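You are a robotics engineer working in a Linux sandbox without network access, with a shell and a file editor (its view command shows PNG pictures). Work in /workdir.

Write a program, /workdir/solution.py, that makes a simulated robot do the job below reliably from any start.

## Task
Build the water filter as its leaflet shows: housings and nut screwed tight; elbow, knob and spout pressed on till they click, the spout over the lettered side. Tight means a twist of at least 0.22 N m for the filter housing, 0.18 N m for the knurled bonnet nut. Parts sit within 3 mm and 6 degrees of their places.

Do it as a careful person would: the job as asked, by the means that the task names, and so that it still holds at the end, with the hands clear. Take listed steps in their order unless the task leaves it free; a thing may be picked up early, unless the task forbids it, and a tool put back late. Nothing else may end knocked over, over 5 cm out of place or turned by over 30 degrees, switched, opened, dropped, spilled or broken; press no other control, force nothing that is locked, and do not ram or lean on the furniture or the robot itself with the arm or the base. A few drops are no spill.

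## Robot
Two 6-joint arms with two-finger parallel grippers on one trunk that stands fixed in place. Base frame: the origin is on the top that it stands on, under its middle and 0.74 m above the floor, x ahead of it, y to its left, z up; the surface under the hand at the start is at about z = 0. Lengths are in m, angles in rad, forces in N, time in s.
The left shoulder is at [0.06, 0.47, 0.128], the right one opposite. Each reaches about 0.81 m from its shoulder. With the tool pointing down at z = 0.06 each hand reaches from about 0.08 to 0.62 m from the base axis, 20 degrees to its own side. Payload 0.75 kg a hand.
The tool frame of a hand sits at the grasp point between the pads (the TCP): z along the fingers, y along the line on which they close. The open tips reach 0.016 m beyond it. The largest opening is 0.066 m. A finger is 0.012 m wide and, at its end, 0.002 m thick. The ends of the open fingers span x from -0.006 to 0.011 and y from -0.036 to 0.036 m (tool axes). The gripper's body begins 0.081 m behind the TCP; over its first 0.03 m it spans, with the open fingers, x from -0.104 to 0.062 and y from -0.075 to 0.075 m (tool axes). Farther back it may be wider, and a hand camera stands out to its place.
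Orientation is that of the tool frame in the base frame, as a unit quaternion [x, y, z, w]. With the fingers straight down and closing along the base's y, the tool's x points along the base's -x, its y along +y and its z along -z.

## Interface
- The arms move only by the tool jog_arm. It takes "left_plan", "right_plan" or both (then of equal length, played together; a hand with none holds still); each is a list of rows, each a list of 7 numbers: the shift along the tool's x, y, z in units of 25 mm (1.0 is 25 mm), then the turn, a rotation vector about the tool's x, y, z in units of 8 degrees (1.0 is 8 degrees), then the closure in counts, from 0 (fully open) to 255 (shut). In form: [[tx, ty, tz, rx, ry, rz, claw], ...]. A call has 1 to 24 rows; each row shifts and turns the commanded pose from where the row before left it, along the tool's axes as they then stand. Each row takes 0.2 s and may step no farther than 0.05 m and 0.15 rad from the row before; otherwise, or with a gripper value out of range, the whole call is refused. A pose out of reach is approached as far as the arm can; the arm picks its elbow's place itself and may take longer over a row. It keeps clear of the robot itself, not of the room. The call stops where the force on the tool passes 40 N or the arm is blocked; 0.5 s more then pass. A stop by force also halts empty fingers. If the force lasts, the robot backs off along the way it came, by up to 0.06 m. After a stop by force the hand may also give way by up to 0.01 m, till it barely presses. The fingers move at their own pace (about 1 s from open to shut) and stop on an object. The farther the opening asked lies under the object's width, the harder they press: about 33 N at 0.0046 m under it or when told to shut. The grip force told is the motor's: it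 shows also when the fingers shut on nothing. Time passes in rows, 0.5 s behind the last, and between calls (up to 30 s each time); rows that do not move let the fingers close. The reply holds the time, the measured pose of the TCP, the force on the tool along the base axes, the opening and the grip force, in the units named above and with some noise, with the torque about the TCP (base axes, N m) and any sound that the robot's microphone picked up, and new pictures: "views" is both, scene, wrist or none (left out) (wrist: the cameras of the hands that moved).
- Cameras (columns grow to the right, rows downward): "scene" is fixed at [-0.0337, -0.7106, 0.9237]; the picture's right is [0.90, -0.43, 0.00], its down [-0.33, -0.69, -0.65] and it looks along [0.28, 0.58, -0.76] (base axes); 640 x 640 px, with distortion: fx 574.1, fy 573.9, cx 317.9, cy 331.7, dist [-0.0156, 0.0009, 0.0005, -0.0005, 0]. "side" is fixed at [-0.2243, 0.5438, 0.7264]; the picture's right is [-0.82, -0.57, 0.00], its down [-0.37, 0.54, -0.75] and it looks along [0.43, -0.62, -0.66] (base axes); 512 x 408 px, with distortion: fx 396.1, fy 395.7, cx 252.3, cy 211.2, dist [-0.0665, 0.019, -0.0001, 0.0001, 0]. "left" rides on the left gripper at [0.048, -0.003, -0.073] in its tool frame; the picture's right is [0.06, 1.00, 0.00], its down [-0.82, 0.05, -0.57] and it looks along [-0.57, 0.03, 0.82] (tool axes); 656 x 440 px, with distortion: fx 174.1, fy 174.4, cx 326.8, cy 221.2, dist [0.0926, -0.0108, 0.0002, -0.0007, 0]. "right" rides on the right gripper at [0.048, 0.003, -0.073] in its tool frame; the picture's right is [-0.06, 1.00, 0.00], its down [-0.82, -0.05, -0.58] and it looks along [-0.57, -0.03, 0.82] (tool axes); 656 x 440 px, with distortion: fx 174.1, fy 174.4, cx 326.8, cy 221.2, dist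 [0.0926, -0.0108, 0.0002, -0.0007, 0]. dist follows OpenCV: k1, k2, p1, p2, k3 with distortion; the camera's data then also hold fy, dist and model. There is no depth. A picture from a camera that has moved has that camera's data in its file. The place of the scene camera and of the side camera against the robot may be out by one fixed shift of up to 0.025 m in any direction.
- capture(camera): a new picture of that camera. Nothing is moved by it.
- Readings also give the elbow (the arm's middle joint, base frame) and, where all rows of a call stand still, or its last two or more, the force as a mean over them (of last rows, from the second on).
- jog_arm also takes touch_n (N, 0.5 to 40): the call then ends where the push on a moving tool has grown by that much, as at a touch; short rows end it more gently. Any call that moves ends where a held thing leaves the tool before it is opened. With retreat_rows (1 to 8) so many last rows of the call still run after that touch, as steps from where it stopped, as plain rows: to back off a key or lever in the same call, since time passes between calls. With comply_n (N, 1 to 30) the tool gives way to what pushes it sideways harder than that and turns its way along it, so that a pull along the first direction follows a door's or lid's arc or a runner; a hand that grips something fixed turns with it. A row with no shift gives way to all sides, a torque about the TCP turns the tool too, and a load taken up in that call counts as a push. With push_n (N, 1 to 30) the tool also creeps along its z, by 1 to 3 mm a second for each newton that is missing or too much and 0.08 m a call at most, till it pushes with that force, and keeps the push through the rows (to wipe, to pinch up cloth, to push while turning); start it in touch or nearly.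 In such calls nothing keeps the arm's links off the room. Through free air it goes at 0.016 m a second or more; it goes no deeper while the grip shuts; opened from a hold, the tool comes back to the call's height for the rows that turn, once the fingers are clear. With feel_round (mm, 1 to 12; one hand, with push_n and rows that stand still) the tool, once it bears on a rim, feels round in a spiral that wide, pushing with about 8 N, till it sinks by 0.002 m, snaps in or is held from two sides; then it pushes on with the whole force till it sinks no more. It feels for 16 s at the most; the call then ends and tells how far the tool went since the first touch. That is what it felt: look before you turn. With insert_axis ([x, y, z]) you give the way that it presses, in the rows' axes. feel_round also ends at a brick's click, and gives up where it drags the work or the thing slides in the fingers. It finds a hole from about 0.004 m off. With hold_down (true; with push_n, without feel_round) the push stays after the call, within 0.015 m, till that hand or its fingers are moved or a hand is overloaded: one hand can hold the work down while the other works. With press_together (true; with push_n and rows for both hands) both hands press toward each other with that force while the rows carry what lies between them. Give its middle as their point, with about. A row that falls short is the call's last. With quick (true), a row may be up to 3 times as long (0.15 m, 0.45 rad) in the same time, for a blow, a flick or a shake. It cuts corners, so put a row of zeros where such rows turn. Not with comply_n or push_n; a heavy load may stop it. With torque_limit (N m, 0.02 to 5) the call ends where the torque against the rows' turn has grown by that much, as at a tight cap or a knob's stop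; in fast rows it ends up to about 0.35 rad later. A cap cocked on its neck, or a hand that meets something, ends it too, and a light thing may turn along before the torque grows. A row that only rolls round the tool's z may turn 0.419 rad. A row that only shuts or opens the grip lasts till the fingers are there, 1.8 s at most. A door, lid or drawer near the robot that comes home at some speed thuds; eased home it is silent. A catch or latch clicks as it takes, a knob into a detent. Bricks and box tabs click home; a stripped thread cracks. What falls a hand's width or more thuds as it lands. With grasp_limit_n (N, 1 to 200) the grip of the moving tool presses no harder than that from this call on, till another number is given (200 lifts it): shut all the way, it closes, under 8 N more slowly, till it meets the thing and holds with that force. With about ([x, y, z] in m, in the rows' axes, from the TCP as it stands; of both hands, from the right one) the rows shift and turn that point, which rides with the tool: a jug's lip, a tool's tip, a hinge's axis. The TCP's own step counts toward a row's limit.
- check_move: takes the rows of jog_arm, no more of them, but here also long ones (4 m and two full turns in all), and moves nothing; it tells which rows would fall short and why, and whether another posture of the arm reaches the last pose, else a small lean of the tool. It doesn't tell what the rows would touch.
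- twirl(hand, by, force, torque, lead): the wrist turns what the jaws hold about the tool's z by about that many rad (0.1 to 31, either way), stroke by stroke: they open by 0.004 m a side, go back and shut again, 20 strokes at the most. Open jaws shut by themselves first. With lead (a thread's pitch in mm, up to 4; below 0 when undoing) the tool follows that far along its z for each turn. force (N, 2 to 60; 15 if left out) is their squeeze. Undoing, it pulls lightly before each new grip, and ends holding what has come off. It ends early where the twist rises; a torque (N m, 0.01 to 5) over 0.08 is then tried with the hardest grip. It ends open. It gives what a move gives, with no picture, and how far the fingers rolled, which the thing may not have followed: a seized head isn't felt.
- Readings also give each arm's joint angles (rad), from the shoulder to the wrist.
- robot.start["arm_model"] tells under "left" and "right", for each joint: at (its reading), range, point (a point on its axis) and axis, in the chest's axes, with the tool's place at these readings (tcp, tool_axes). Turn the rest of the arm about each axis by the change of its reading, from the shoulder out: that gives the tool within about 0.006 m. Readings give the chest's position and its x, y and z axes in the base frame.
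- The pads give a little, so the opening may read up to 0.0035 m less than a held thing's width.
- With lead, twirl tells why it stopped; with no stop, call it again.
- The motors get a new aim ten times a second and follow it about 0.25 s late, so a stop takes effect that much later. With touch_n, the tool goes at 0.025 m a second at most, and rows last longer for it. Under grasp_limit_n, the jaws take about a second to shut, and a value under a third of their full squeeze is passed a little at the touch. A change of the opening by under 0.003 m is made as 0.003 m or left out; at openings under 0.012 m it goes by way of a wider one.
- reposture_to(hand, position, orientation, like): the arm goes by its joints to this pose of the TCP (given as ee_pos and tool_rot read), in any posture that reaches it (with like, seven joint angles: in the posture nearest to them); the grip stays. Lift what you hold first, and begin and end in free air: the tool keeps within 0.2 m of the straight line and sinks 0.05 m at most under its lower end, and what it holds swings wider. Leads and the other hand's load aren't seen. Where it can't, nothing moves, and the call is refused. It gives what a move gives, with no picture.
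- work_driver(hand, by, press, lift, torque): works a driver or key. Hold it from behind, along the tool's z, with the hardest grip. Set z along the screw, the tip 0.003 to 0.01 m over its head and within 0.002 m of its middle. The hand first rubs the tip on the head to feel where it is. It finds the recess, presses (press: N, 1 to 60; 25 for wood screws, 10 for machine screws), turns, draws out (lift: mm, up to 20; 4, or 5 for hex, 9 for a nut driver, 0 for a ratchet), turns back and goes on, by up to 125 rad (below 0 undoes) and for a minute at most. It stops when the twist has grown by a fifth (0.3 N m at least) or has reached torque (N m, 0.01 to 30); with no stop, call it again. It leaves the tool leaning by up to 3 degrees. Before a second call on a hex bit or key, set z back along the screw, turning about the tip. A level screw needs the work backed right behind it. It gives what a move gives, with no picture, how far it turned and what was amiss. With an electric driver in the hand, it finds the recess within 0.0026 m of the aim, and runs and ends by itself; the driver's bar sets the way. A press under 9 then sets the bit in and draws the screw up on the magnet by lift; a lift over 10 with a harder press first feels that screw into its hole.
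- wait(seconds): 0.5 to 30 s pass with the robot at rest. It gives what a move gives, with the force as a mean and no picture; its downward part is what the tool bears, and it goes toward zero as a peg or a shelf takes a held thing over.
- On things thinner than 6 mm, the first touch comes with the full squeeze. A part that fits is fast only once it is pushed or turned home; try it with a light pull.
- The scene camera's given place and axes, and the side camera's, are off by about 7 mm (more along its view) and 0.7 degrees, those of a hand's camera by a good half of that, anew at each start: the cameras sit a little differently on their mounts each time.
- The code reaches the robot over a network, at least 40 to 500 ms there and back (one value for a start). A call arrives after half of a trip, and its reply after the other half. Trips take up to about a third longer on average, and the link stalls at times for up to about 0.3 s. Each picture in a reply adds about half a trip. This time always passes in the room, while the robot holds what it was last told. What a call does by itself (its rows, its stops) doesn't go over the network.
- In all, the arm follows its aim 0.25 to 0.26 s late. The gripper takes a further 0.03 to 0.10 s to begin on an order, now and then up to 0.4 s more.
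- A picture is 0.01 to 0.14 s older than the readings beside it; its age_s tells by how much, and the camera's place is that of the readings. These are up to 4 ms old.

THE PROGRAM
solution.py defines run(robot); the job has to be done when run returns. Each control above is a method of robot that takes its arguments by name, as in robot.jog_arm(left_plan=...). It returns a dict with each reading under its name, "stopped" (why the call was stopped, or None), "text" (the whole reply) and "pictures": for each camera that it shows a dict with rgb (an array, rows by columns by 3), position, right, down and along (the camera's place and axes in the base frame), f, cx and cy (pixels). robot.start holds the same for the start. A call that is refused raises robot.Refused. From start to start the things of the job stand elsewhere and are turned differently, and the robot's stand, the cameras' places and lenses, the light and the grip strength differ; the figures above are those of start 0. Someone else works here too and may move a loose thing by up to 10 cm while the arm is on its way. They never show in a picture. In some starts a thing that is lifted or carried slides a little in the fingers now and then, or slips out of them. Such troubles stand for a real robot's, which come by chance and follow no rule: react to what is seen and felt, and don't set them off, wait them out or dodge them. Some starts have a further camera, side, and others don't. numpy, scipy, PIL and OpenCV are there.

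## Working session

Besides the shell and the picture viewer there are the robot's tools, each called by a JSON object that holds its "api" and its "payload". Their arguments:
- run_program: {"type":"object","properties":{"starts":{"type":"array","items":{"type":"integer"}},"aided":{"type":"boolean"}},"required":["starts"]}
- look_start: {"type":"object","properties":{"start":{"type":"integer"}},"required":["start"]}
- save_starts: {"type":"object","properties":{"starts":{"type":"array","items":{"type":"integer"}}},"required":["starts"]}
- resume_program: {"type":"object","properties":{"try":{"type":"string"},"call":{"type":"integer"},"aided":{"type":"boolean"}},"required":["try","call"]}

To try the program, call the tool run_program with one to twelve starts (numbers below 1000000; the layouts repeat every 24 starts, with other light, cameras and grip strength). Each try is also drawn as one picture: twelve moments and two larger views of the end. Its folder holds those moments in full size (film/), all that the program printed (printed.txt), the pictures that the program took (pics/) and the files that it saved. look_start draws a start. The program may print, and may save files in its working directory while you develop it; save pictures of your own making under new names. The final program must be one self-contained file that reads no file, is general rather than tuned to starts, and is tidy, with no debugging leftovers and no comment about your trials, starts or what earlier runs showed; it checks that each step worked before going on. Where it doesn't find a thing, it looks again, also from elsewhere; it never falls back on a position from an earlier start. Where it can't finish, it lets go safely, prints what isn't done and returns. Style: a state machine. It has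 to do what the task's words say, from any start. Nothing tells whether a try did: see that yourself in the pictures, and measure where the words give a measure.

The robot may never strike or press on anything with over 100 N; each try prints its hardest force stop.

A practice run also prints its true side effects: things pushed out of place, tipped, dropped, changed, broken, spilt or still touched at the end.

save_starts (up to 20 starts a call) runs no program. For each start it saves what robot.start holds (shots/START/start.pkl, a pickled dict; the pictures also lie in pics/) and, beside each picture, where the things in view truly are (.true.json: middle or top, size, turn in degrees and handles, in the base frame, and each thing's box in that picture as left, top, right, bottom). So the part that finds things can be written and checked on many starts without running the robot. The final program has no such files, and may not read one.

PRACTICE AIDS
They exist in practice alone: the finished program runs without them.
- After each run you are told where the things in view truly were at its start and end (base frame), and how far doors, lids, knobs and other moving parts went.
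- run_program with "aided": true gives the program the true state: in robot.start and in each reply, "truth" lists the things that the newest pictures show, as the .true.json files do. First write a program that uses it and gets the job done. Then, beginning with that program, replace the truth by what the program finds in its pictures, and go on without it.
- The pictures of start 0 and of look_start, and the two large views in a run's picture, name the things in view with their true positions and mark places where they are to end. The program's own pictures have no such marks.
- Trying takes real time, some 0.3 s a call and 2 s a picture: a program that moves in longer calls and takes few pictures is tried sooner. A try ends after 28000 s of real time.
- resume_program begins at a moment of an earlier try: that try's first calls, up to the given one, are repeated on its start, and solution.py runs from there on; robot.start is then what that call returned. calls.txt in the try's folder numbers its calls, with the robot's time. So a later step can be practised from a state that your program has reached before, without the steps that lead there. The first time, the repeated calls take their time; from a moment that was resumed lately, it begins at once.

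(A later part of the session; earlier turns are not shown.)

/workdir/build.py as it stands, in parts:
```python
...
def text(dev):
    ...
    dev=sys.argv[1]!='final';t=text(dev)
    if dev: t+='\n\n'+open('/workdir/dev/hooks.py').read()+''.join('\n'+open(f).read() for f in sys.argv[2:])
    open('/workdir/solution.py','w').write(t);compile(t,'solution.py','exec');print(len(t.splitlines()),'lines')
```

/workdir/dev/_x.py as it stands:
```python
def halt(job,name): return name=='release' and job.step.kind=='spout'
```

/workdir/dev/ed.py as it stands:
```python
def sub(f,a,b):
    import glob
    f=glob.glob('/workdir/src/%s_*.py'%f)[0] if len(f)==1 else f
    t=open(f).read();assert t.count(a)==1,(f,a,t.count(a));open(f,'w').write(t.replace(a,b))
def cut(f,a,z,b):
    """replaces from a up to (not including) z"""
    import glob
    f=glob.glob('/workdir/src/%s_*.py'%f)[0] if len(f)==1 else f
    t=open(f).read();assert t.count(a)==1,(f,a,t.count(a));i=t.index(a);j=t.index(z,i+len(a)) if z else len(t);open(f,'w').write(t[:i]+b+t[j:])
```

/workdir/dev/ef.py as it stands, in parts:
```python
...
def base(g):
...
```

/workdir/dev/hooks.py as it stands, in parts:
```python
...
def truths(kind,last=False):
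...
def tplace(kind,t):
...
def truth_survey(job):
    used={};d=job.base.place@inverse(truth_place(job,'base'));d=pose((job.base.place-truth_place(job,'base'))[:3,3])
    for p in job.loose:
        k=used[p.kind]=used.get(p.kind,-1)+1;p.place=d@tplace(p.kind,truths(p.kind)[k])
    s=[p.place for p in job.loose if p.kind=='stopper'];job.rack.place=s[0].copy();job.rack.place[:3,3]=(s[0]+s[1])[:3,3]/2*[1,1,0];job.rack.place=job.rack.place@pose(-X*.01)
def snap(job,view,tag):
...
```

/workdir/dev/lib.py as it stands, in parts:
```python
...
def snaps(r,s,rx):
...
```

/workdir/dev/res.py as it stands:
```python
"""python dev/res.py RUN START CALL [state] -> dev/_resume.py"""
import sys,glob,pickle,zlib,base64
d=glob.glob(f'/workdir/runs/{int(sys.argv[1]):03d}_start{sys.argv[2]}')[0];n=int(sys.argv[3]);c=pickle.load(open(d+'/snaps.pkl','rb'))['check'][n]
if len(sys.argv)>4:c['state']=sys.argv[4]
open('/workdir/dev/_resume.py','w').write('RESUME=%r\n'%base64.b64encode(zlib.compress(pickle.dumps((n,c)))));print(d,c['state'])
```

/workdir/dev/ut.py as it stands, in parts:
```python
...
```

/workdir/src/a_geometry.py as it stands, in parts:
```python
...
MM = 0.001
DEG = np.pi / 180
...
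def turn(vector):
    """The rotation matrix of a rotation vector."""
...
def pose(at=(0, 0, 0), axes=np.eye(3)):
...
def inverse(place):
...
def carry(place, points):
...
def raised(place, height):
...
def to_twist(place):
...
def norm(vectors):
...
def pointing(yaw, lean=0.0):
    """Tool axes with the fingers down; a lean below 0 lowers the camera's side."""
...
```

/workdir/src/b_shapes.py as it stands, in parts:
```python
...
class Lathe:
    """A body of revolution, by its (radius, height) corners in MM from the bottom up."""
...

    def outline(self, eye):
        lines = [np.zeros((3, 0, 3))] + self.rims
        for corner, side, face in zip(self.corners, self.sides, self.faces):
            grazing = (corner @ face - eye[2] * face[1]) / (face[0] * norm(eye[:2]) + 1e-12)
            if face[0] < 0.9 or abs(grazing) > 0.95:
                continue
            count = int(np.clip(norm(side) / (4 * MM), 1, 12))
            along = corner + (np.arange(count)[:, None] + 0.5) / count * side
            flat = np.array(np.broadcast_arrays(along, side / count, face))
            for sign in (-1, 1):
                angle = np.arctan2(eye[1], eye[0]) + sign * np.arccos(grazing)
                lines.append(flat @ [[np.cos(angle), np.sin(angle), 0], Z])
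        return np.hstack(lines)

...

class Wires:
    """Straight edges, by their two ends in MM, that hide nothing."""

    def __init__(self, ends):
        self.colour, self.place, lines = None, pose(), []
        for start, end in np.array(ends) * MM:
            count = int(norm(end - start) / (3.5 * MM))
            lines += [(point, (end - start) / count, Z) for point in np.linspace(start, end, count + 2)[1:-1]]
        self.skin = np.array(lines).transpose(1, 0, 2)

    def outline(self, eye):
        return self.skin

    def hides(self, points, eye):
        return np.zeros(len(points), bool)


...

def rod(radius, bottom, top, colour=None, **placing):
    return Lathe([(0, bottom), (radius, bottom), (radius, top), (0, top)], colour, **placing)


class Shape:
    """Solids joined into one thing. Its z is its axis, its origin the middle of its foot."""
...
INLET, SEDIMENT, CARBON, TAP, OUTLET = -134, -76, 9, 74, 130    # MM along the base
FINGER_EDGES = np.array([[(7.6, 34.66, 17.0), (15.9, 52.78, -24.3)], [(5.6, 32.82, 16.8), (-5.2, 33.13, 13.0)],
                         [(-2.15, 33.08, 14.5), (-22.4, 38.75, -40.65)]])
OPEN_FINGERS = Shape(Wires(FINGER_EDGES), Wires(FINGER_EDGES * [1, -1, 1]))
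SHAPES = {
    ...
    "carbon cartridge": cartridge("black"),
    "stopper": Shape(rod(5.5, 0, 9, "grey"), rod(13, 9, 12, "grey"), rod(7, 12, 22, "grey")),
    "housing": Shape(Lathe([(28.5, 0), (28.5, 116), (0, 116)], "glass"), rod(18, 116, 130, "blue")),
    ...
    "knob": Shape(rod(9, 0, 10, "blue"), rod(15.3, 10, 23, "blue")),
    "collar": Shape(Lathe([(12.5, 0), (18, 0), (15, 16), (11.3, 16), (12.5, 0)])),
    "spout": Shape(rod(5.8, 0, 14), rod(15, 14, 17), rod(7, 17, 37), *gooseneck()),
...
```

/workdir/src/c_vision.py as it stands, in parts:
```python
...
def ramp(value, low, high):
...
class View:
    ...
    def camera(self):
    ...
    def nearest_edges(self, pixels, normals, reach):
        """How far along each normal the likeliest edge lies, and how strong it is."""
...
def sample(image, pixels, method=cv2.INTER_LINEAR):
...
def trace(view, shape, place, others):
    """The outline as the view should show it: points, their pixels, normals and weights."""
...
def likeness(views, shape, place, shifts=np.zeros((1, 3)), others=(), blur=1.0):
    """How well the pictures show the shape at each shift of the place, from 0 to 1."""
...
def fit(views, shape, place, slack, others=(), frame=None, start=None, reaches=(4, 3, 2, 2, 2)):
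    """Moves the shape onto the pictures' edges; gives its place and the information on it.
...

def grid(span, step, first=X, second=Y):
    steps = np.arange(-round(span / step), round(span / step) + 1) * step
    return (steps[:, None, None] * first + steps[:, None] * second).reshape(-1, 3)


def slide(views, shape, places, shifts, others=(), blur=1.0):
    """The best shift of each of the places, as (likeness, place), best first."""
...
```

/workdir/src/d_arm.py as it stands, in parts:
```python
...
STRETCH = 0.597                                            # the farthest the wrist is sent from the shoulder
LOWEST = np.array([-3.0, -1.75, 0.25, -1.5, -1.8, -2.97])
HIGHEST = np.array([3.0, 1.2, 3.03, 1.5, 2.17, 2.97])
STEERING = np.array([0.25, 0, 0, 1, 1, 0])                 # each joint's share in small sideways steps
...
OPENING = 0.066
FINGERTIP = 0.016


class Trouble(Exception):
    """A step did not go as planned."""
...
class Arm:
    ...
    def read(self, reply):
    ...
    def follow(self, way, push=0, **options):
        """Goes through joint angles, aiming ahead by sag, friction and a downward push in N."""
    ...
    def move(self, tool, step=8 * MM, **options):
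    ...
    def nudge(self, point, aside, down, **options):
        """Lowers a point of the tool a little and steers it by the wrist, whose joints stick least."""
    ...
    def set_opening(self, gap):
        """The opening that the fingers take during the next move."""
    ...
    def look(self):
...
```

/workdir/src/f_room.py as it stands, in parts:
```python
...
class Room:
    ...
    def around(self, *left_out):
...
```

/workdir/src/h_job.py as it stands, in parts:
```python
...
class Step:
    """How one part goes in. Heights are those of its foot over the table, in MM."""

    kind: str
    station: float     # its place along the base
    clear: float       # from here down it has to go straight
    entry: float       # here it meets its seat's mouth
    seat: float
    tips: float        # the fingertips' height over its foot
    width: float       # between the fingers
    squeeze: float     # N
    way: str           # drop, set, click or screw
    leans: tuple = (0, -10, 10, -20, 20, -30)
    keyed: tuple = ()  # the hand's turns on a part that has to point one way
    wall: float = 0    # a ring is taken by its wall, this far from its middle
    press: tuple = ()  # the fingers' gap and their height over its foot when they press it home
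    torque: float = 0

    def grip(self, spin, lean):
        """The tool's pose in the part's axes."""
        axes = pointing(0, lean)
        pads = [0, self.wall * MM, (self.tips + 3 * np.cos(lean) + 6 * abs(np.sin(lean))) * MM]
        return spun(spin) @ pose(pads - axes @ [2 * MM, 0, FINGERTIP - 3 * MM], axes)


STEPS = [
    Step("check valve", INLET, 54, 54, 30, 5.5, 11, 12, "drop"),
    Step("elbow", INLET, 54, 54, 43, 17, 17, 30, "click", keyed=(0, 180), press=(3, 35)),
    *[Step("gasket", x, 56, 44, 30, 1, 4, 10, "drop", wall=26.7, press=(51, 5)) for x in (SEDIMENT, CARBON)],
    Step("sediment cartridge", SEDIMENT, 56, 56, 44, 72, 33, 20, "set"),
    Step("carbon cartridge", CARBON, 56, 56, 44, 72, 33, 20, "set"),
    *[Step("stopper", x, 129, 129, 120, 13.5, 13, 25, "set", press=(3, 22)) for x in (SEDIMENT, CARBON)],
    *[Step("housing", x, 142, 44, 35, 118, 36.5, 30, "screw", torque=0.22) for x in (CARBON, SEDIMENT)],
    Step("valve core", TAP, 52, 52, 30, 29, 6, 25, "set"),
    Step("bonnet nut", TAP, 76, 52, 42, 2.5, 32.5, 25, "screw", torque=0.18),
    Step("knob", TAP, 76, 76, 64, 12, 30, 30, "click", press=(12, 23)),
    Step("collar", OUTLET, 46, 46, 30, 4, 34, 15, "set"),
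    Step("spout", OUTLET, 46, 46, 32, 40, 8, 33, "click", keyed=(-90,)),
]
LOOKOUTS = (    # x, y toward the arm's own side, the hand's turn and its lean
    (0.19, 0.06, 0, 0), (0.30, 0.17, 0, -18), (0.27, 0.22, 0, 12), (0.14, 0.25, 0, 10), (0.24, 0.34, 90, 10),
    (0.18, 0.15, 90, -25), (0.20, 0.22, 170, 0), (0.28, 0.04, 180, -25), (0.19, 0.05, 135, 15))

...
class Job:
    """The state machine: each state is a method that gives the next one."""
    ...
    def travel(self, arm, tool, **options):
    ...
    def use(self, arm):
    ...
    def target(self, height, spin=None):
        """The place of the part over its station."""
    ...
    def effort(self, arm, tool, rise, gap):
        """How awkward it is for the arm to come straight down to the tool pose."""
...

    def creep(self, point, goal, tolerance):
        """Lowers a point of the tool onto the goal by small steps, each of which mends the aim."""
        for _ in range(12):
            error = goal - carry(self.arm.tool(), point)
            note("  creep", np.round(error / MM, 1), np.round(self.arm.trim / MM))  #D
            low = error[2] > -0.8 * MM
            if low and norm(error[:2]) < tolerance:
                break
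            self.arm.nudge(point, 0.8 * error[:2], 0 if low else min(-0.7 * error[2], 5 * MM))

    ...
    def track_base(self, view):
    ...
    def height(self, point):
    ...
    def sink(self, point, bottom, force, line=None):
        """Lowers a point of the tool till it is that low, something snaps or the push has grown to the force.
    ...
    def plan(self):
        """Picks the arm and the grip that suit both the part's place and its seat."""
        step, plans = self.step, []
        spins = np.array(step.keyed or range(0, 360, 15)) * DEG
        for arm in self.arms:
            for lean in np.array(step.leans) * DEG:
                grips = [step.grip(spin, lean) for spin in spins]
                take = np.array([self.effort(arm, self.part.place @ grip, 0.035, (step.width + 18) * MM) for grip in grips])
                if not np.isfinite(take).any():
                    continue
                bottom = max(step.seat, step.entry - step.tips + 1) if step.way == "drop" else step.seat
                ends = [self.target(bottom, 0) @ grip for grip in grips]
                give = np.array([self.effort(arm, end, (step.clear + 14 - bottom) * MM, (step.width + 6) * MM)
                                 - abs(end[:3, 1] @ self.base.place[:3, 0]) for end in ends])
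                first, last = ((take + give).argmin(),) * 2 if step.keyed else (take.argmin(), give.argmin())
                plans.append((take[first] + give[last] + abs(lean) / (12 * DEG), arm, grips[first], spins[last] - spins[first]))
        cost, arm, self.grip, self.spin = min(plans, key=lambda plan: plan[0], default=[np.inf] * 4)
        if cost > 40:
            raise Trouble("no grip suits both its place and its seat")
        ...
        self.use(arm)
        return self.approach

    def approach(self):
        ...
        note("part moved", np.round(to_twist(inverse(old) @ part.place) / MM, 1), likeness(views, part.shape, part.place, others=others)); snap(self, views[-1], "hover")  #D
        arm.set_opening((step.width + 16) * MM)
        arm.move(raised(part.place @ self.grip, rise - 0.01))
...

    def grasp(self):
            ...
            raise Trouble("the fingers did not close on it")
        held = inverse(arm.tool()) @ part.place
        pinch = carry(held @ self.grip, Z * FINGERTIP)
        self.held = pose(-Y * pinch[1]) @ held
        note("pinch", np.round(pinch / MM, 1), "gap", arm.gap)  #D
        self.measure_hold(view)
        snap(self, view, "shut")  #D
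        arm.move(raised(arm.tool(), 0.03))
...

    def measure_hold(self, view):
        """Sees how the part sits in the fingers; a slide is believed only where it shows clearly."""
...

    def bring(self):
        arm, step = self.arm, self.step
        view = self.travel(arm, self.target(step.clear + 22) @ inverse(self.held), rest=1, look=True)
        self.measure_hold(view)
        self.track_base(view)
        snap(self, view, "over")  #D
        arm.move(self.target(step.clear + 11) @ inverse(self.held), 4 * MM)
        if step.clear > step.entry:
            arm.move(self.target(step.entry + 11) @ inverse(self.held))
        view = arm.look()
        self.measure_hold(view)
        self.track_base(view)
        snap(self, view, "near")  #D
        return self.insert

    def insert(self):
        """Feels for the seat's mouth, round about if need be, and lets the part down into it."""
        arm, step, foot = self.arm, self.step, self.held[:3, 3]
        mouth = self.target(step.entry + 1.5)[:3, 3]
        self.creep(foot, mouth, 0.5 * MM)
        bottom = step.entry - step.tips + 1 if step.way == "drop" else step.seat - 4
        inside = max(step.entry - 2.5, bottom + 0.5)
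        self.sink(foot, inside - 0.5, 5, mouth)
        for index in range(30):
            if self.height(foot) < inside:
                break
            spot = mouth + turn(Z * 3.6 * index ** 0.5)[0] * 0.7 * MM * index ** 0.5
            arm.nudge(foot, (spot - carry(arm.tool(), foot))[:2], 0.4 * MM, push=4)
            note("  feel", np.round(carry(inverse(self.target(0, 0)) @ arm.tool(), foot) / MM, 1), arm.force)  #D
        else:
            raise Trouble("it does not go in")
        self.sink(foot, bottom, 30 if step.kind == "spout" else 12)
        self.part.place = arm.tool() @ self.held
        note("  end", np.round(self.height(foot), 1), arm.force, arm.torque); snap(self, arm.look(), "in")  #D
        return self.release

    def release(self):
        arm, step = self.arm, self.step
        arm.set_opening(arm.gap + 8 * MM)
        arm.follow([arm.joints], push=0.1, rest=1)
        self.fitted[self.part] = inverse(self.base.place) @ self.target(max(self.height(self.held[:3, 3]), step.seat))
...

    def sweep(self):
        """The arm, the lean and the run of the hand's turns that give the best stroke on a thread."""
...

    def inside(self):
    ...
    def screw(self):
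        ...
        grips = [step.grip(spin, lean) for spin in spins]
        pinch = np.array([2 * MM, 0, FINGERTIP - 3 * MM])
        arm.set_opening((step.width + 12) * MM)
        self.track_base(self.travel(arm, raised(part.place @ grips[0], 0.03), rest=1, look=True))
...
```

View /workdir/view/a.png

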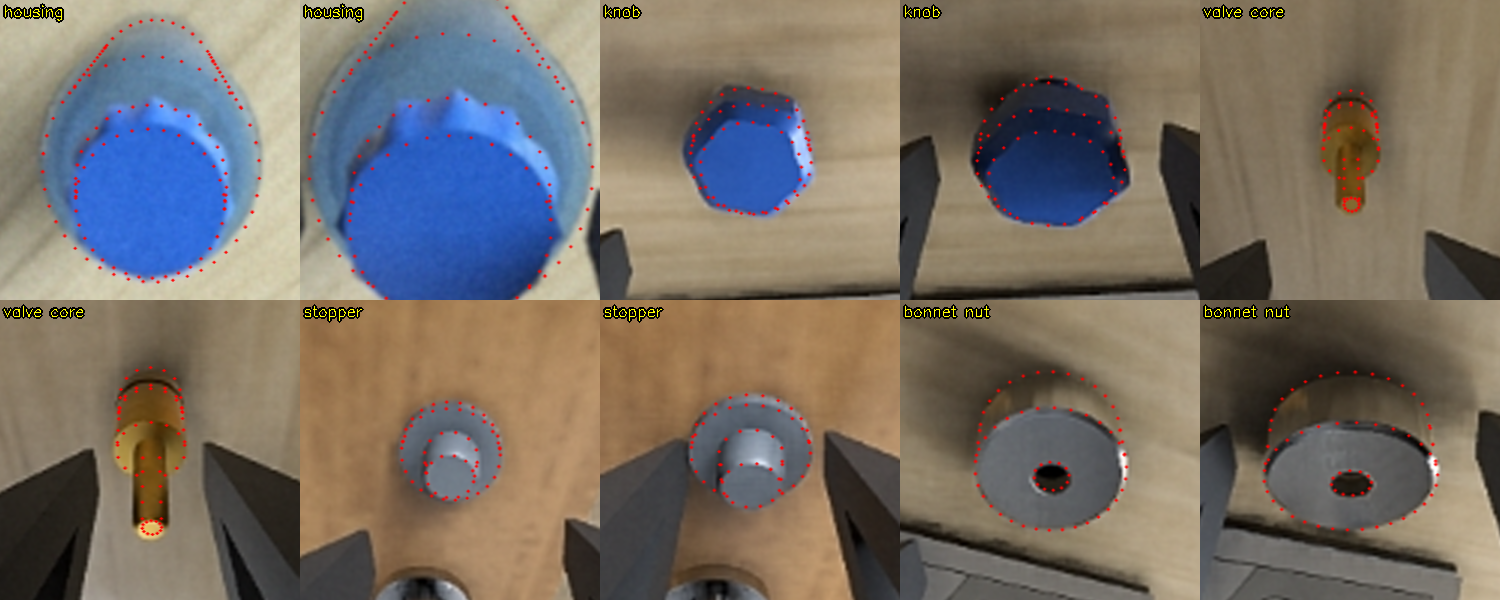

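```bash
cd /workdir/dev && export OMP_NUM_THREADS=1 OPENBLAS_NUM_THREADS=1; python - <<'E'
from ed import *
cut('b','class Wires:','    def outline','''class Wires:
    """Edges that hide nothing, by points on them and the tangents there."""

    def __init__(self, points, tangents):
        self.colour, self.place = None, pose()
        self.skin = np.array(np.broadcast_arrays(points, tangents, Z))

''')
sub('b','''def rod(radius''','''def wire(start, end):
    count = int(norm(end - start) / 3.5)
    return Wires(np.linspace(start, end, count + 2)[1:-1] * MM, (end - start) / count * MM)


def rod(radius''')
sub('b','''Shape(Wires(FINGER_EDGES), Wires(FINGER_EDGES * [1, -1, 1]))''','''Shape(*[wire(*ends * [1, side, 1]) for ends in FINGER_EDGES for side in (-1, 1)])''')
cut('b','''    "stopper":''','''    "collar":''','''    "stopper": Shape(rod(5.5, 0, 9, "grey"), rod(12.6, 9, 12, "grey"), Lathe([(6.8, 12), (5.9, 22), (0, 22)], "grey")),
    "housing": Shape(Lathe([(28, 0), (27.7, 111), (0, 116)], "glass"), Lathe([(18.3, 116), (16.2, 130), (0, 130)], "blue")),
    "valve core": Shape(Lathe([(0, 0), (7.4, 0), (7.4, 6.3), (7.4, 8), (7.4, 24), (3.1, 24), (3.1, 46), (0, 46)], "brass")),
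    "bonnet nut": Shape(Lathe([(12.5, 0), (16.5, 0), (16.5, 13), (3.9, 13), (0, 13)])),
    "knob": Shape(Lathe([(3.4, 0), (9, 0), (9, 10), (14.4, 10), (14.4, 20), (12, 23), (0, 23)], "blue")),
''')
sub('d','''LOWEST = np.array([-3.0, -1.75, 0.25, -1.5, -1.8, -2.97])
HIGHEST = np.array([3.0, 1.2, 3.03, 1.5, 2.17, 2.97])''','''LOWEST = np.array([-3.0, -1.75, 0.25, -1.5, -1.8, -3.02])
HIGHEST = np.array([3.0, 1.2, 3.03, 1.5, 2.17, 3.02])''')
sub('c','''def grid(''','''def sketch(view, shape, place):
    """The shape's outline drawn onto the edges that this view shows, so that the thing can be known again."""
    points, pixels, normals, weights = trace(view, shape, place, ())
    offsets, strength = view.nearest_edges(pixels, normals, 4)
    into = inverse(view.camera()) @ place
    across = np.c_[normals, 0 * offsets] * carry(into, points)[:, 2:] / view.focus[0]
    weights = weights * sample(view.free, pixels[None])[0] * ramp(strength, 1, 5)
    return Shape(Wires(points + (across * offsets[:, None]) @ into[:3, :3],
                       (np.cross(Z, across) * 3 * weights[:, None]) @ into[:3, :3]))


def grid(''')
cut('h','''    def measure_hold(self''','''    def bring(''','''    def swung(self, view, shape, turns, span, slack):
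        """Fits the held part anew, trying it shifted in the fingers and turned about them."""
        tool = view.tool()
        place, pinch = tool @ self.held, tool @ pose(PINCH)
        guesses = [pinch @ pose(axes=turn(vector * DEG)) @ inverse(pinch) @ place for vector in turns]
        starts = slide([view], shape, guesses, grid(span, MM, tool[:3, 0], tool[:3, 2]))
        fits = [fit([view], shape, place, slack, frame=pinch, start=start)[0] for _, start in starts[:3]]
        score, best = slide([view], shape, fits, np.zeros((1, 3)))[0]
        note("hold", np.round(to_twist(inverse(pinch) @ best @ inverse(place) @ pinch) / np.repeat([MM, DEG], 3), 1), np.round([likeness([view], shape, place)[0], score], 2), "gap", view.gap)  #D
        return score, inverse(tool) @ best

    def check_hold(self, view):
        """Sees whether the part has slid in the fingers since they shut."""
        if abs(view.gap / MM - self.step.width) > 3:
            raise Trouble("it is no longer held as it was taken")
        score, held = self.swung(view, self.sketch, [Y * a for a in range(-24, 25, 4)], 10 * MM, (4, 0.4, 4, 1, 6, 1.5))
        if score > 1.25 * likeness([view], self.sketch, view.tool() @ self.held)[0] + 0.08:
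            note("SLID")  #D
            self.held = held
        self.part.place = view.tool() @ self.held

''')
cut('h','''        held = inverse(arm.tool()) @ part.place
''','''        snap(self, view, "shut")''','''        self.held = inverse(arm.tool()) @ part.place
        note("pinch", np.round(carry(self.held @ self.grip, PINCH) / MM, 1), "gap", arm.gap)  #D
        self.held[1, 3] -= carry(self.held @ self.grip, PINCH)[1]
        if step.wall:
            turns = [Y * a + Z * b for a in range(-15, 16, 5) for b in range(-12, 13, 3)]
            self.held = self.swung(view, part.shape, turns, 2 * MM, (3, 0.4, 3, 2, 8, 6))[1]
        self.sketch = sketch(view, part.shape, arm.tool() @ self.held)
        part.place = arm.tool() @ self.held  #D
''')
t=open('/workdir/src/h_job.py').read().replace('self.measure_hold(view)','self.check_hold(view)').replace('axes @ [2 * MM, 0, FINGERTIP - 3 * MM]','axes @ PINCH')
open('/workdir/src/h_job.py','w').write(t)
sub('d','''FINGERTIP = 0.016
''','''FINGERTIP = 0.016
PINCH = np.array([0.002, 0, 0.013])                        # where the pads bear, in the tool's axes
''')
E
cat > hold.py <<'E'
from lib import *
J=Job.__new__(Job)
for r,s in [(12,2),(12,3),(14,5)]:
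  for v,p,T in snaps(r,s,' (at|shut|over|near) '):
    if ' at ' in v.name: at=p.place;continue
    if 'shut' in v.name:
        J.held=inverse(v.tool())@(at if p.kind!='gasket' else p.place)
        if p.kind!='gasket': J.held[1,3]-=carry(J.held,Z*[x for x in STEPS if x.kind==p.kind][0].tips*MM)[1]
        sk=sketch(v,p.shape,v.tool()@J.held);print('\n',p.kind[:8],end=' ')
    note=lambda *a:None
    sc,h=J.swung(v,sk,[Y*a for a in range(-24,25,4)],10*MM,(4,.4,4,1,6,1.5));k=likeness([v],sk,v.tool()@J.held)[0]
    print('%.2f %.2f'%(k,sc),np.round(to_twist(pose(-PINCH)@h@inverse(J.held)@pose(PINCH))[[0,2,4]]/[MM,MM,DEG]).astype(int),'SLID' if sc>1.25*k+.08 else '',end=' | ')
E
python hold.py
```

```text
 check va hold [-0.1  0.   0.2 -0.   0.1 -0. ] [0.33 0.33] gap 0.0109
0.33 0.33 [0 0 0]  | hold [-0.1 -0.1  0.5 -0.1  1.5  0. ] [0.4  0.41] gap 0.0109
0.40 0.41 [0 0 2]  | hold [-0.1 -0.1  0.5 -0.1  1.6  0.1] [0.41 0.43] gap 0.0109
0.41 0.43 [0 1 2]  | 
 elbow hold [ 0. -0. -0.  0.  0. -0.] [0.55 0.55] gap 0.0164
0.55 0.55 [0 0 0]  | hold [-0.3  0.1  0.6  0.  -0.2  0.1] [0.48 0.49] gap 0.0164
0.48 0.49 [0 1 0]  | hold [-0.5 -0.   0.8  0.1 -0.7 -0.2] [0.43 0.44] gap 0.0164
0.43 0.44 [ 0  1 -1]  | 
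 gasket hold [ 0.1  0.  -0.2 -0.1  0.  -0.2] [0.86 0.86] gap 0.0042
0.86 0.86 [0 0 0]  | hold [ 0.1 -0.1 -0.1 -0.1 -0.3 -0.1] [0.88 0.88] gap 0.0042
0.88 0.88 [0 0 0]  | hold [ 0.5 -0.1 -0.4 -0.2  0.1 -0.1] [0.86 0.87] gap 0.0042
0.86 0.87 [1 0 0]  | 
 gasket hold [ 0.   0.  -0.1 -0.1  0.1 -0.1] [0.85 0.85] gap 0.0044
0.85 0.85 [0 0 0]  | hold [-0.1 -0.1 -0.4 -0.2 -0.4 -0. ] [0.82 0.82] gap 0.0044
0.82 0.82 [0 0 0]  | hold [ 0.2 -0.1 -0.2 -0.4 -0.3 -0. ] [0.82 0.82] gap 0.0044
0.82 0.82 [0 0 0]  | 
 sediment hold [-0. -0.  0. -0.  0.  0.] [0.77 0.77] gap 0.033
0.77 0.77 [0 0 0]  | hold [ 0.3 -0.   0.2  0.1 -0.2  0. ] [0.76 0.77] gap 0.033
0.76 0.77 [0 0 0]  | hold [ 0.  -0.   0.   0.2 -0.4 -0. ] [0.75 0.75] gap 0.033
0.75 0.75 [0 0 0]  | 
 carbon c hold [-0. -0.  0. -0.  0.  0.] [0.82 0.82] gap 0.0322
0.82 0.82 [0 0 0]  | hold [ 0.1 -0.2  0.6  0.1  0.1  0.1] [0.79 0.8 ] gap 0.0322
0.79 0.80 [0 1 0]  | hold [ 0.1 -0.1  0.6 -0.2  0.1  0.1] [0.77 0.78] gap 0.0322
0.77 0.78 [0 1 0]  | 
 stopper hold [-0.   0.   0.1 -0.  -0.  -0. ] [0.61 0.61] gap 0.0127
0.61 0.61 [0 0 0]  | hold [ 0.1  0.1 -0.1  0.   0.3 -0.1] [0.66 0.66] gap 0.0127
0.66 0.66 [0 0 0]  | hold [ 0.2  0.1 -0.2  0.1  0.3 -0.1] [0.55 0.56] gap 0.0127
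0.55 0.56 [0 0 0]  | 
 stopper hold [ 0. -0. -0. -0.  0.  0.] [0.65 0.65] gap 0.0127
0.65 0.65 [0 0 0]  | hold [10.7  0.2  5.7  0.1 -4.5 -0.3] [0.44 0.44] gap 0.0127
0.44 0.44 [11  6 -5]  | hold [-0.2  0.1  0.4  0.  -0.  -0. ] [0.41 0.42] gap 0.0127
0.41 0.42 [0 0 0]  | 
 housing hold [-0.   0.   0.1  0.   0.1 -0.1] [0.66 0.66] gap 0.0369
0.66 0.66 [0 0 0]  | hold [-0.6  0.   0.3 -0.2 -0.2  0. ] [0.56 0.57] gap 0.0369
0.56 0.57 [-1  0  0]  | hold [-0.1  0.  -0.2 -0.1 -0.3 -0.1] [0.53 0.53] gap 0.0369
0.53 0.53 [0 0 0]  | 
 check va hold [-0.1  0.   0.1 -0.   0.2  0. ] [0.39 0.39] gap 0.0109
0.39 0.39 [0 0 0]  | hold [-0.6  0.1  0.5 -0.1 -0.5  0. ] [0.38 0.38] gap 0.0109
0.38 0.38 [-1  1 -1]  | hold [  5.   -0.3   1.5   0.1 -12.8  -0.1] [0.4  0.42] gap 0.0109
0.40 0.42 [  5   1 -13]  | 
 elbow hold [-0.   0.   0.  -0.1 -0.  -0. ] [0.56 0.56] gap 0.0165
0.56 0.56 [0 0 0]  | hold [-0.1  0.   0.3 -0.2  0.1  0.2] [0.49 0.5 ] gap 0.0165
0.49 0.50 [0 0 0]  | hold [-0.3  0.2  0.2 -0.4  0.3  0.3] [0.45 0.47] gap 0.0165
0.45 0.47 [0 0 0]  | 
 gasket hold [ 0.   0.  -0.1 -0.1  0.2 -0.1] [0.85 0.85] gap 0.0036
0.85 0.85 [0 0 0]  | hold [-0.3  0.   0.   0.  -0.3  0. ] [0.87 0.88] gap 0.0038
0.87 0.88 [0 0 0]  | hold [-0.5 -0.   0.2  0.   0.  -0. ] [0.87 0.88] gap 0.0038
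0.87 0.88 [0 0 0]  | 
 gasket hold [ 0.   0.  -0.1 -0.1 -0.  -0.1] [0.85 0.85] gap 0.004
0.85 0.85 [0 0 0]  | hold [-0.6 -0.1 -0.  -0.  -0.3 -0.1] [0.84 0.87] gap 0.004
0.84 0.87 [-1  0  0]  | hold [ 0.1 -0.2  0.  -0.1 -0.2 -0.1] [0.86 0.87] gap 0.004
0.86 0.87 [0 0 0]  | 
 sediment hold [ 0.  0. -0.  0. -0. -0.] [0.74 0.74] gap 0.0321
0.74 0.74 [0 0 0]  | hold [-0.1  0.   0.3  0.2 -0.3 -0.1] [0.72 0.73] gap 0.0321
0.72 0.73 [0 0 0]  | hold [ 0.1 -0.1  0.3  0.1 -0.6 -0.1] [0.71 0.72] gap 0.0321
0.71 0.72 [ 0  0 -1]  | 
 carbon c hold [-1.5  0.   0.5 -0.7 -8.8 -0.7] [0.69 0.75] gap 0.0322
0.69 0.75 [-1  1 -9]  | hold [ -1.8  -0.2   0.   -0.6 -10.9  -0.4] [0.71 0.78] gap 0.0322
0.71 0.78 [ -2   0 -11]  | hold [ -1.5  -0.2   0.4  -0.7 -11.1  -0.5] [0.7  0.78] gap 0.0322
0.70 0.78 [ -2   0 -11]  | 
 stopper hold [-0.  -0.   0.1  0.  -0.   0. ] [0.66 0.66] gap 0.0127
0.66 0.66 [0 0 0]  | hold [-0.   0.2  0.3 -0.1  0.5 -0.1] [0.69 0.69] gap 0.0127
0.69 0.69 [0 0 1]  | hold [ 0.8  0.2 -0.6 -0.1  0.5 -0.1] [0.64 0.66] gap 0.0127
0.64 0.66 [ 1 -1  0]  | 
 stopper hold [-0.1  0.   0.1  0.   0.2 -0. ] [0.67 0.67] gap 0.0127
0.67 0.67 [0 0 0]  | hold [-0.3 -0.3  0.9  0.1  1.2 -0. ] [0.66 0.67] gap 0.0127
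0.66 0.67 [0 1 1]  | hold [-0.6 -0.1  1.2 -0.2  1.5  0. ] [0.66 0.67] gap 0.0127
0.66 0.67 [-1  1  1]  | 
 housing hold [-0.  -0.   0.1 -0.1  0.  -0.2] [0.67 0.67] gap 0.0368
0.67 0.67 [0 0 0]  | hold [ 0.2  0.  -0.6 -0.1 -0.4  0.2] [0.61 0.61] gap 0.0368
0.61 0.61 [ 0 -1  0]  | hold [ 0.1 -0.  -0.1 -0.2 -0.1  0.1] [0.63 0.64] gap 0.0367
0.63 0.64 [0 0 0]  | 
 check va hold [  3.8   0.1   0.9   0.  -29.3   0.1] [0.33 0.33] gap 0.0109
0.33 0.33 [  4   1 -29]  | hold [-1.5 -0.   3.   0.  -9.3  0. ] [0.39 0.44] gap 0.0109
0.39 0.44 [-2  3 -9]  | hold [ 0.2  0.1 -0.2  0.2  3.4 -0. ] [0.46 0.46] gap 0.0109
0.46 0.46 [0 0 3]  | 
 elbow hold [ 0.  0. -0.  0. -0. -0.] [0.48 0.48] gap 0.0167
0.48 0.48 [0 0 0]  | hold [-0.1  0.  -0.5  0.1  0.  -0.3] [0.39 0.41] gap 0.0167
0.39 0.41 [0 0 0]  | hold [ 0.4 -0.  -0.3 -0.  -0.2  0.2] [0.42 0.43] gap 0.0167
0.42 0.43 [0 0 0]  | 
 gasket hold [ 0.1 -0.  -0.  -0.   0.1 -0.1] [0.8 0.8] gap 0.0043
0.80 0.80 [0 0 0]  | hold [-0.6 -0.1  1.1  1.1  0.6 -0.4] [0.83 0.87] gap 0.0043
0.83 0.87 [-1  1  1]  | hold [-0.3  0.   0.9  0.7  0.7 -0.4] [0.86 0.87] gap 0.0043
0.86 0.87 [0 1 1]  | 
 gasket hold [ 0.1  0.  -0.1 -0.   0.1 -0.2] [0.84 0.84] gap 0.004
0.84 0.84 [0 0 0]  | hold [-0.2 -0.1  0.6  0.6 -0.6 -0.4] [0.83 0.85] gap 0.004
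0.83 0.85 [ 0  1 -1]  | hold [-0.4 -0.2  0.5  0.5 -0.3 -0.4] [0.79 0.85] gap 0.004
0.79 0.85 [0 0 0]  | 
 sediment hold [-0. -0.  0.  0.  0. -0.] [0.71 0.71] gap 0.0332
0.71 0.71 [0 0 0]  | hold [-0.3 -0.3  0.1  0.1 -0.5 -0.1] [0.72 0.74] gap 0.0332
0.72 0.74 [0 0 0]  | hold [-0.4 -0.2  0.1 -0.1 -0.4 -0. ] [0.71 0.74] gap 0.0332
0.71 0.74 [0 0 0]  | 
 carbon c hold [-0. -0.  0. -0. -0.  0.] [0.78 0.78] gap 0.0332
0.78 0.78 [0 0 0]  | hold [ 0.  -0.  -0.6  0.6 -0.1 -0.2] [0.69 0.7 ] gap 0.0332
0.69 0.70 [ 0 -1  0]  | hold [ 0.2  0.1 -0.5  0.5 -0.1 -0.2] [0.7 0.7] gap 0.0332
0.70 0.70 [0 0 0]  | 
 stopper hold [ 0.  -0.  -0.1  0.  -0.1 -0. ] [0.59 0.59] gap 0.0127
0.59 0.59 [0 0 0]  | hold [-0.2 -0.   0.3  0.1  0.4 -0.1] [0.5 0.5] gap 0.0127
0.50 0.50 [0 0 0]  | hold [ 0.2 -0.   0.2  0.2  0.4 -0.1] [0.5 0.5] gap 0.0127
0.50 0.50 [0 0 0]  | 
 stopper hold [-0. -0.  0.  0. -0. -0.] [0.66 0.66] gap 0.0127
0.66 0.66 [0 0 0]  | hold [-0.1  0.   0.3  0.1 -0.7 -0. ] [0.45 0.46] gap 0.0127
0.45 0.46 [ 0  0 -1]  | hold [11.2  0.   4.7  0.1 -7.2  0. ] [0.5  0.55] gap 0.0127
0.50 0.55 [11  5 -7]  | 
 housing hold [-0.   0.   0.   0.  -0.1 -0.1] [0.63 0.63] gap 0.0369
0.63 0.63 [0 0 0]  | hold [ 0.1  0.  -0.1 -0.   0.2  0.1] [0.57 0.57] gap 0.0369
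0.57 0.57 [0 0 0]  | hold [-0.1 -0.  -0.2  0.1  0.1  0.1] [0.57 0.58] gap 0.0369
0.57 0.58 [0 0 0]  | 
 housing hold [-0.  0. -0.  0. -0. -0.] [0.69 0.69] gap 0.0366
0.69 0.69 [0 0 0]  | hold [-0.3  0.1  0.  -0.1  0.4 -0.1] [0.56 0.57] gap 0.0366
0.56 0.57 [0 0 0]  | hold [-0.5  0.1 -0.1  0.   0.1 -0.1] [0.56 0.56] gap 0.0366
0.56 0.56 [-1  0  0]  | 
 valve co hold [  8.7   0.    1.2   0.1 -22.2   0. ] [0.54 0.56] gap 0.0059
0.54 0.56 [  9   1 -22]  | hold [-0.   0.1 -0.9 -0.6 -0.7  0.2] [0.49 0.52] gap 0.0059
0.49 0.52 [ 0 -1 -1]  | hold [ 9.1  0.1  0.5 -0.7 -6.6  0.3] [0.48 0.53] gap 0.0059
0.48 0.53 [ 9  0 -7]  | 
 bonnet n hold [ 0. -0. -0.  0.  0. -0.] [0.58 0.58] gap 0.0335
0.58 0.58 [0 0 0]  | hold [ 0.7  0.  -1.5 -1.5  3.7  1. ] [0.37 0.42] gap 0.0335
0.37 0.42 [ 1 -2  4]  | hold [ 0.8  0.1 -1.6 -0.7  5.2  0.4] [0.38 0.46] gap 0.0335
0.38 0.46 [ 1 -2  5]  | 
 knob hold [-0.   0.  -0.  -0.   0.1  0. ] [0.63 0.63] gap 0.0295
0.63 0.63 [0 0 0]  | hold [ 0.4  0.1 -0.3 -0.4 -0.1  0.2] [0.55 0.55] gap 0.0295
0.55 0.55 [0 0 0]  | hold [-0.2  0.1 -0.3 -0.5 -0.1  0.2] [0.53 0.54] gap 0.0295
0.53 0.54 [0 0 0]  | 
 collar hold [-0. -0.  0.  0.  0. -0.] [0.6 0.6] gap 0.0329
0.60 0.60 [0 0 0]  | hold [-0.2  0.2  0.6  0.1 -0.3  0. ] [0.57 0.58] gap 0.0329
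0.57 0.58 [0 1 0]  | hold [-0.   0.3  0.5  0.1 -0.4  0. ] [0.52 0.56] gap 0.0329
0.52 0.56 [0 1 0]  | 
```

```bash
cd /workdir/dev && python - <<'E'
from ed import *
cut('h','''    kind: str
''','''    def grip(''','''    kind: str
    station: float       # its place along the base
    clear: float         # from here down it has to go straight
    entry: float         # here it meets the mouth of its seat
    caught: float        # from here down it is surely in
    seat: float
    tips: float          # the fingertips' height over its foot
    width: float         # between the fingers
    squeeze: float       # N
    force: float = 12    # N, with which it is set in
    lowest: float = 0    # where it is let go because the fingers cannot follow
    keyed: tuple = ()    # the hand's turns on a part that has to point one way
    wall: float = 0      # a ring is taken by its wall, this far from its middle
    press: tuple = ()    # the fingers' gap and their height over its foot when they press it home
    clicks: bool = False
    torque: float = 0    # N m

''')
cut('h','STEPS = [','LOOKOUTS','''STEPS = [
    Step("check valve", INLET, 54, 54, 52, 30, 6, 11, 12, force=5, lowest=49),
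    Step("elbow", INLET, 54, 54, 50, 43, 17, 17, 30, keyed=(0, 180), press=(3, 35), clicks=True),
    *[Step("gasket", x, 56, 45, 47, 30, 0, 4, 10, force=3, lowest=44.5, wall=26.7, press=(51, 5))
      for x in (SEDIMENT, CARBON)],
    Step("sediment cartridge", SEDIMENT, 56, 56, 50, 44, 72, 33, 20),
    Step("carbon cartridge", CARBON, 56, 56, 50, 44, 72, 33, 20),
    *[Step("stopper", x, 129, 129, 126.5, 120, 13.5, 13, 25, press=(3, 22)) for x in (SEDIMENT, CARBON)],
    *[Step("housing", x, 142, 44, 42.7, 35, 118, 36.5, 30, force=8, torque=0.22) for x in (CARBON, SEDIMENT)],
    Step("valve core", TAP, 52, 52, 48, 30, 26, 6, 25),
    Step("bonnet nut", TAP, 76, 66, 51, 42, 2.5, 32.5, 25, force=6, torque=0.18),
    Step("knob", TAP, 76, 76, 73.5, 64, 12, 29.5, 30, press=(12, 23), clicks=True),
    Step("collar", OUTLET, 46, 46, 42, 30, 4, 34, 15, force=8),
    Step("spout", OUTLET, 46, 46, 42, 32, 39, 8, 33, force=32, keyed=(-90, -86, -94, -82, -98), clicks=True),
]
LEANS = np.array([0, -10, 10, -20, 20, -30]) * DEG
''')
sub('h','np.array(step.leans) * DEG','LEANS')
sub('h','''bottom = max(step.seat, step.entry - step.tips + 1) if step.way == "drop" else step.seat''','''bottom = max(step.seat, step.lowest)''')
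sub('h','''                if not np.isfinite(take).any():''','''                take += 3 * abs(np.sin(spins)) * bool(step.wall)    # a gasket's rest leaves room at its sides
                if not np.isfinite(take).any():''')
sub('h','''arm.set_opening((step.width + 16) * MM)''','''arm.set_opening((step.width + (9 if step.wall else 16)) * MM)''')
cut('h','    def bring(','    def sweep(','''    def bring(self):
        """Carries the part over its seat and measures both once more."""
        arm, step = self.arm, self.step
        view = self.travel(arm, self.target(step.clear + 22) @ inverse(self.held), rest=1, look=True)
        self.check_hold(view)
        self.track_base(view)
        snap(self, view, "over")  #D
        self.offset = np.zeros(3)
        if step.kind == "stopper":    # the cartridge under it has play on its spigot
            host = self.inside()[-1]
            seen = fit([view], host.shape, host.place, (1.5, 1.5, 0.3, 0.3, 0.3, 0.1), self.room.around(host))[0]
            self.offset = carry(seen - host.place, Z * 0.085) * [1, 1, 0]
            note("host", self.offset / MM)  #D
        arm.move(self.target(step.clear + 11) @ inverse(self.held), 4 * MM)
        if step.clear > step.entry:
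            arm.move(self.target(step.entry + 11) @ inverse(self.held))
        view = arm.look()
        self.check_hold(view)
        self.track_base(view)
        snap(self, view, "near")  #D
        return self.insert

    def feel(self, foot, line):
        """Slides the part round on what it bears on till it sinks; gives the spot."""
        arm, level = self.arm, self.height(foot)
        for index in range(1, 30):
            spot = line + turn(Z * 3.6 * index ** 0.5)[0] * 0.7 * MM * index ** 0.5
            arm.nudge(foot, (spot - carry(arm.tool(), foot))[:2], 0.4 * MM, push=4)
            note("  feel", np.round(carry(inverse(self.target(0, 0)) @ arm.tool(), foot) / MM, 1), arm.force)  #D
            if self.height(foot) < max(level - 1.8, self.step.caught):
                return carry(arm.tool(), foot)
        raise Trouble("it does not go in")

    def insert(self):
        step, foot = self.step, self.held[:3, 3]
        line = self.target(step.entry + 1.5)[:3, 3] + self.offset
        self.creep(foot, line, 0.5 * MM)
        while self.sink(foot, step.caught - 0.6, 5, line) > step.caught:
            line = self.feel(foot, line)
        self.sink(foot, step.lowest or step.seat - 4, step.force)
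        self.part.place = self.arm.tool() @ self.held
        note("  end", np.round(self.height(foot), 1), self.arm.force, self.arm.torque); snap(self, self.arm.look(), "in")  #D
        return self.release

    def release(self):
        arm, step = self.arm, self.step
        arm.set_opening(arm.gap + 8 * MM)
        arm.follow([arm.joints], push=0.1, rest=1)
        self.fitted[self.part] = inverse(self.base.place) @ self.target(max(self.height(self.held[:3, 3]), step.seat))
        self.held = None
        arm.move(raised(arm.tool(), max(self.part.shape.hull[:, 2].max() - step.tips * MM + 0.015, 0.025)))
        arm.set_opening(OPENING)
        view = arm.look()
        self.track_base(view)
        snap(self, view, "free")  #D
        return self.press if step.press else self.screw if step.torque else self.inspect

    def press(self):
        """Presses the part home with the fingertips; their height then tells how deep it sits."""
        step, (gap, top) = self.step, self.step.press
        face, choices = carry(self.part.place, Z * top * MM), []
        for lean in LEANS:
            point = np.array([(3.5 - 6 * np.sign(lean)) * MM, 0, FINGERTIP])    # the tips' lowest corner
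            for yaw in np.arange(0, 360, 30) * DEG:
                tool = pose(face, pointing(yaw, lean)) @ pose(-point)
                choices += [(self.effort(arm, raised(tool, -0.01), 0.03, gap * MM) + abs(lean) / (5 * DEG)
                             + (arm is not self.arm), arm, tool, point) for arm in self.arms]
        _, arm, tool, point = min(choices, key=lambda choice: choice[0])
        note("PRESS", arm.name, round(_, 1), round(np.arcsin(tool[2, 0]) / DEG))  #D
        self.use(arm)
        arm.set_opening(gap * MM)
        self.track_base(self.travel(arm, raised(tool, 0.018), rest=1, look=True))
        face = carry(self.part.place, Z * top * MM)
        arm.move(pose(face + Z * 8 * MM, tool[:3, :3]) @ pose(-point), 4 * MM)
        self.creep(point, face + Z * 2 * MM, 0.8 * MM)
        depth = self.sink(point, step.seat + top - 5, 32, face) - top
        note("  pressed", round(depth, 1), arm.force); snap(self, arm.look(), "pressed")  #D
        arm.move(raised(arm.tool(), 0.025))
        return self.inspect

''')
sub('h','''        pinch = np.array([2 * MM, 0, FINGERTIP - 3 * MM])
''','''        pinch = PINCH
''')
sub('h','''    def creep(self, point, goal, tolerance):
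        """Lowers a point of the tool onto the goal by small steps, each of which mends the aim."""
''','''    def creep(self, point, goal, tolerance):
        """Lowers a point of the tool onto the goal by small steps, each of which mends the aim."""
''')
sub('h','''min(-0.7 * error[2], 5 * MM)''','''min(-0.9 * error[2], 5 * MM)''')
sub('/workdir/dev/hooks.py','''p.place=d@tplace(p.kind,truths(p.kind)[k])''','''p.place=d@tplace(p.kind,truths(p.kind)[k]);p.place[2,3]={'gasket':.012,'elbow':.011,'stopper':.013,'spout':.008}.get(p.kind,0)''')
E
cd /workdir; grep -E "== (choose|plan)" runs/014_start5/notes.txt | grep -E "housing|core"; python dev/res.py 14 5 646 plan; echo > dev/_x.py;  python build.py dev dev/_resume.py
```

```text
[403] == plan housing t 527.9 real 655
[513] == choose housing t 689.2 real 952
[513] == plan housing t 689.2 real 952
[646] == choose housing t 869.9 real 1330
[646] == plan valve core t 869.9 real 1330
[694] == choose valve core t 927.3 real 1455
/workdir/runs/014_start5 plan
1390 lines
```

{"api": "resume_program", "payload": {"try": "014_start5", "call": 646, "aided": true}}

```text
start 5: the program crashed; ended at 1383 s after 412 calls; force stops 0; side effects: none; picture: runs/015_start5/film.png
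truly, at the start (base frame, m): filter base middle [0.168, -0.033, 0.028], turned -78.0 degrees; green check valve middle [0.169, 0.171, 0.006], turned -89.0 degrees; red gasket middle [0.077, 0.332, 0.014], turned -75.0 degrees; pleated sediment cartridge middle [0.241, 0.218, 0.043], turned -81.0 degrees; cartridge stopper middle [0.262, -0.351, 0.024], turned -87.0 degrees; red gasket middle [0.101, 0.243, 0.014], turned -75.0 degrees; carbon cartridge middle [0.25, 0.3, 0.043], turned -71.0 degrees; cartridge stopper middle [0.265, -0.401, 0.024], turned -87.0 degrees; brass valve core middle [0.056, -0.209, 0.023], turned -118.0 degrees; spout collar middle [0.116, -0.257, 0.008], turned -88.0 degrees; inlet elbow middle [0.258, -0.283, 0.029], turned -87.0 degrees; filter housing middle [0.334, 0.068, 0.065], turned -94.0 degrees; filter housing middle [0.354, 0.154, 0.065], turned -121.0 degrees; knurled bonnet nut middle [0.37, -0.275, 0.007], turned -93.0 degrees; blue tap knob middle [0.346, -0.402, 0.012], turned -105.0 degrees; gooseneck spout middle [0.246, -0.457, 0.072], turned -87.0 degrees
truly, at the end (base frame, m): filter base middle [0.167, -0.036, 0.028], turned -78.0 degrees; green check valve middle [0.138, 0.095, 0.036], turned -17.0 degrees; red gasket middle [0.15, 0.039, 0.032], turned -126.0 degrees; pleated sediment cartridge middle [0.151, 0.038, 0.087], turned -17.0 degrees; cartridge stopper middle [0.151, 0.038, 0.132], turned -76.0 degrees; red gasket middle [0.17, -0.044, 0.032], turned 7.0 degrees; carbon cartridge middle [0.169, -0.045, 0.087], turned -153.0 degrees; cartridge stopper middle [0.169, -0.045, 0.131], turned 13.0 degrees; brass valve core middle [0.183, -0.135, 0.038], turned 124.0 degrees; spout collar middle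 [0.196, -0.162, 0.038], turned 143.0 degrees; inlet elbow middle [0.137, 0.102, 0.061], turned -79.0 degrees; filter housing middle [0.169, -0.045, 0.1], turned -83.0 degrees; filter housing middle [0.151, 0.038, 0.1], turned -69.0 degrees; knurled bonnet nut middle [0.183, -0.108, 0.05], turned -45.0 degrees; blue tap knob middle [0.185, -0.108, 0.068], turned -17.0 degrees; gooseneck spout middle [0.175, -0.168, 0.096], turned -77.0 degrees
Traceback (most recent call last):
  File "solution.py", line 1388, in run
    finally: pickle.dump(LOG,open('log.pkl','wb'));pickle.dump(dict(snaps=SNAPS,check=CHECK),open('snaps.pkl','wb'))
                                                   ~~~~~~~~~~~^^^^^^^^^^^^^^^^^^^^^^^^^^^^^^^^^^^^^^^^^^^^^^^^^^^^^^
_pickle.PicklingError: Can't pickle <class '<run_path>.Shape'>: import of module '<run_path>' failed
```

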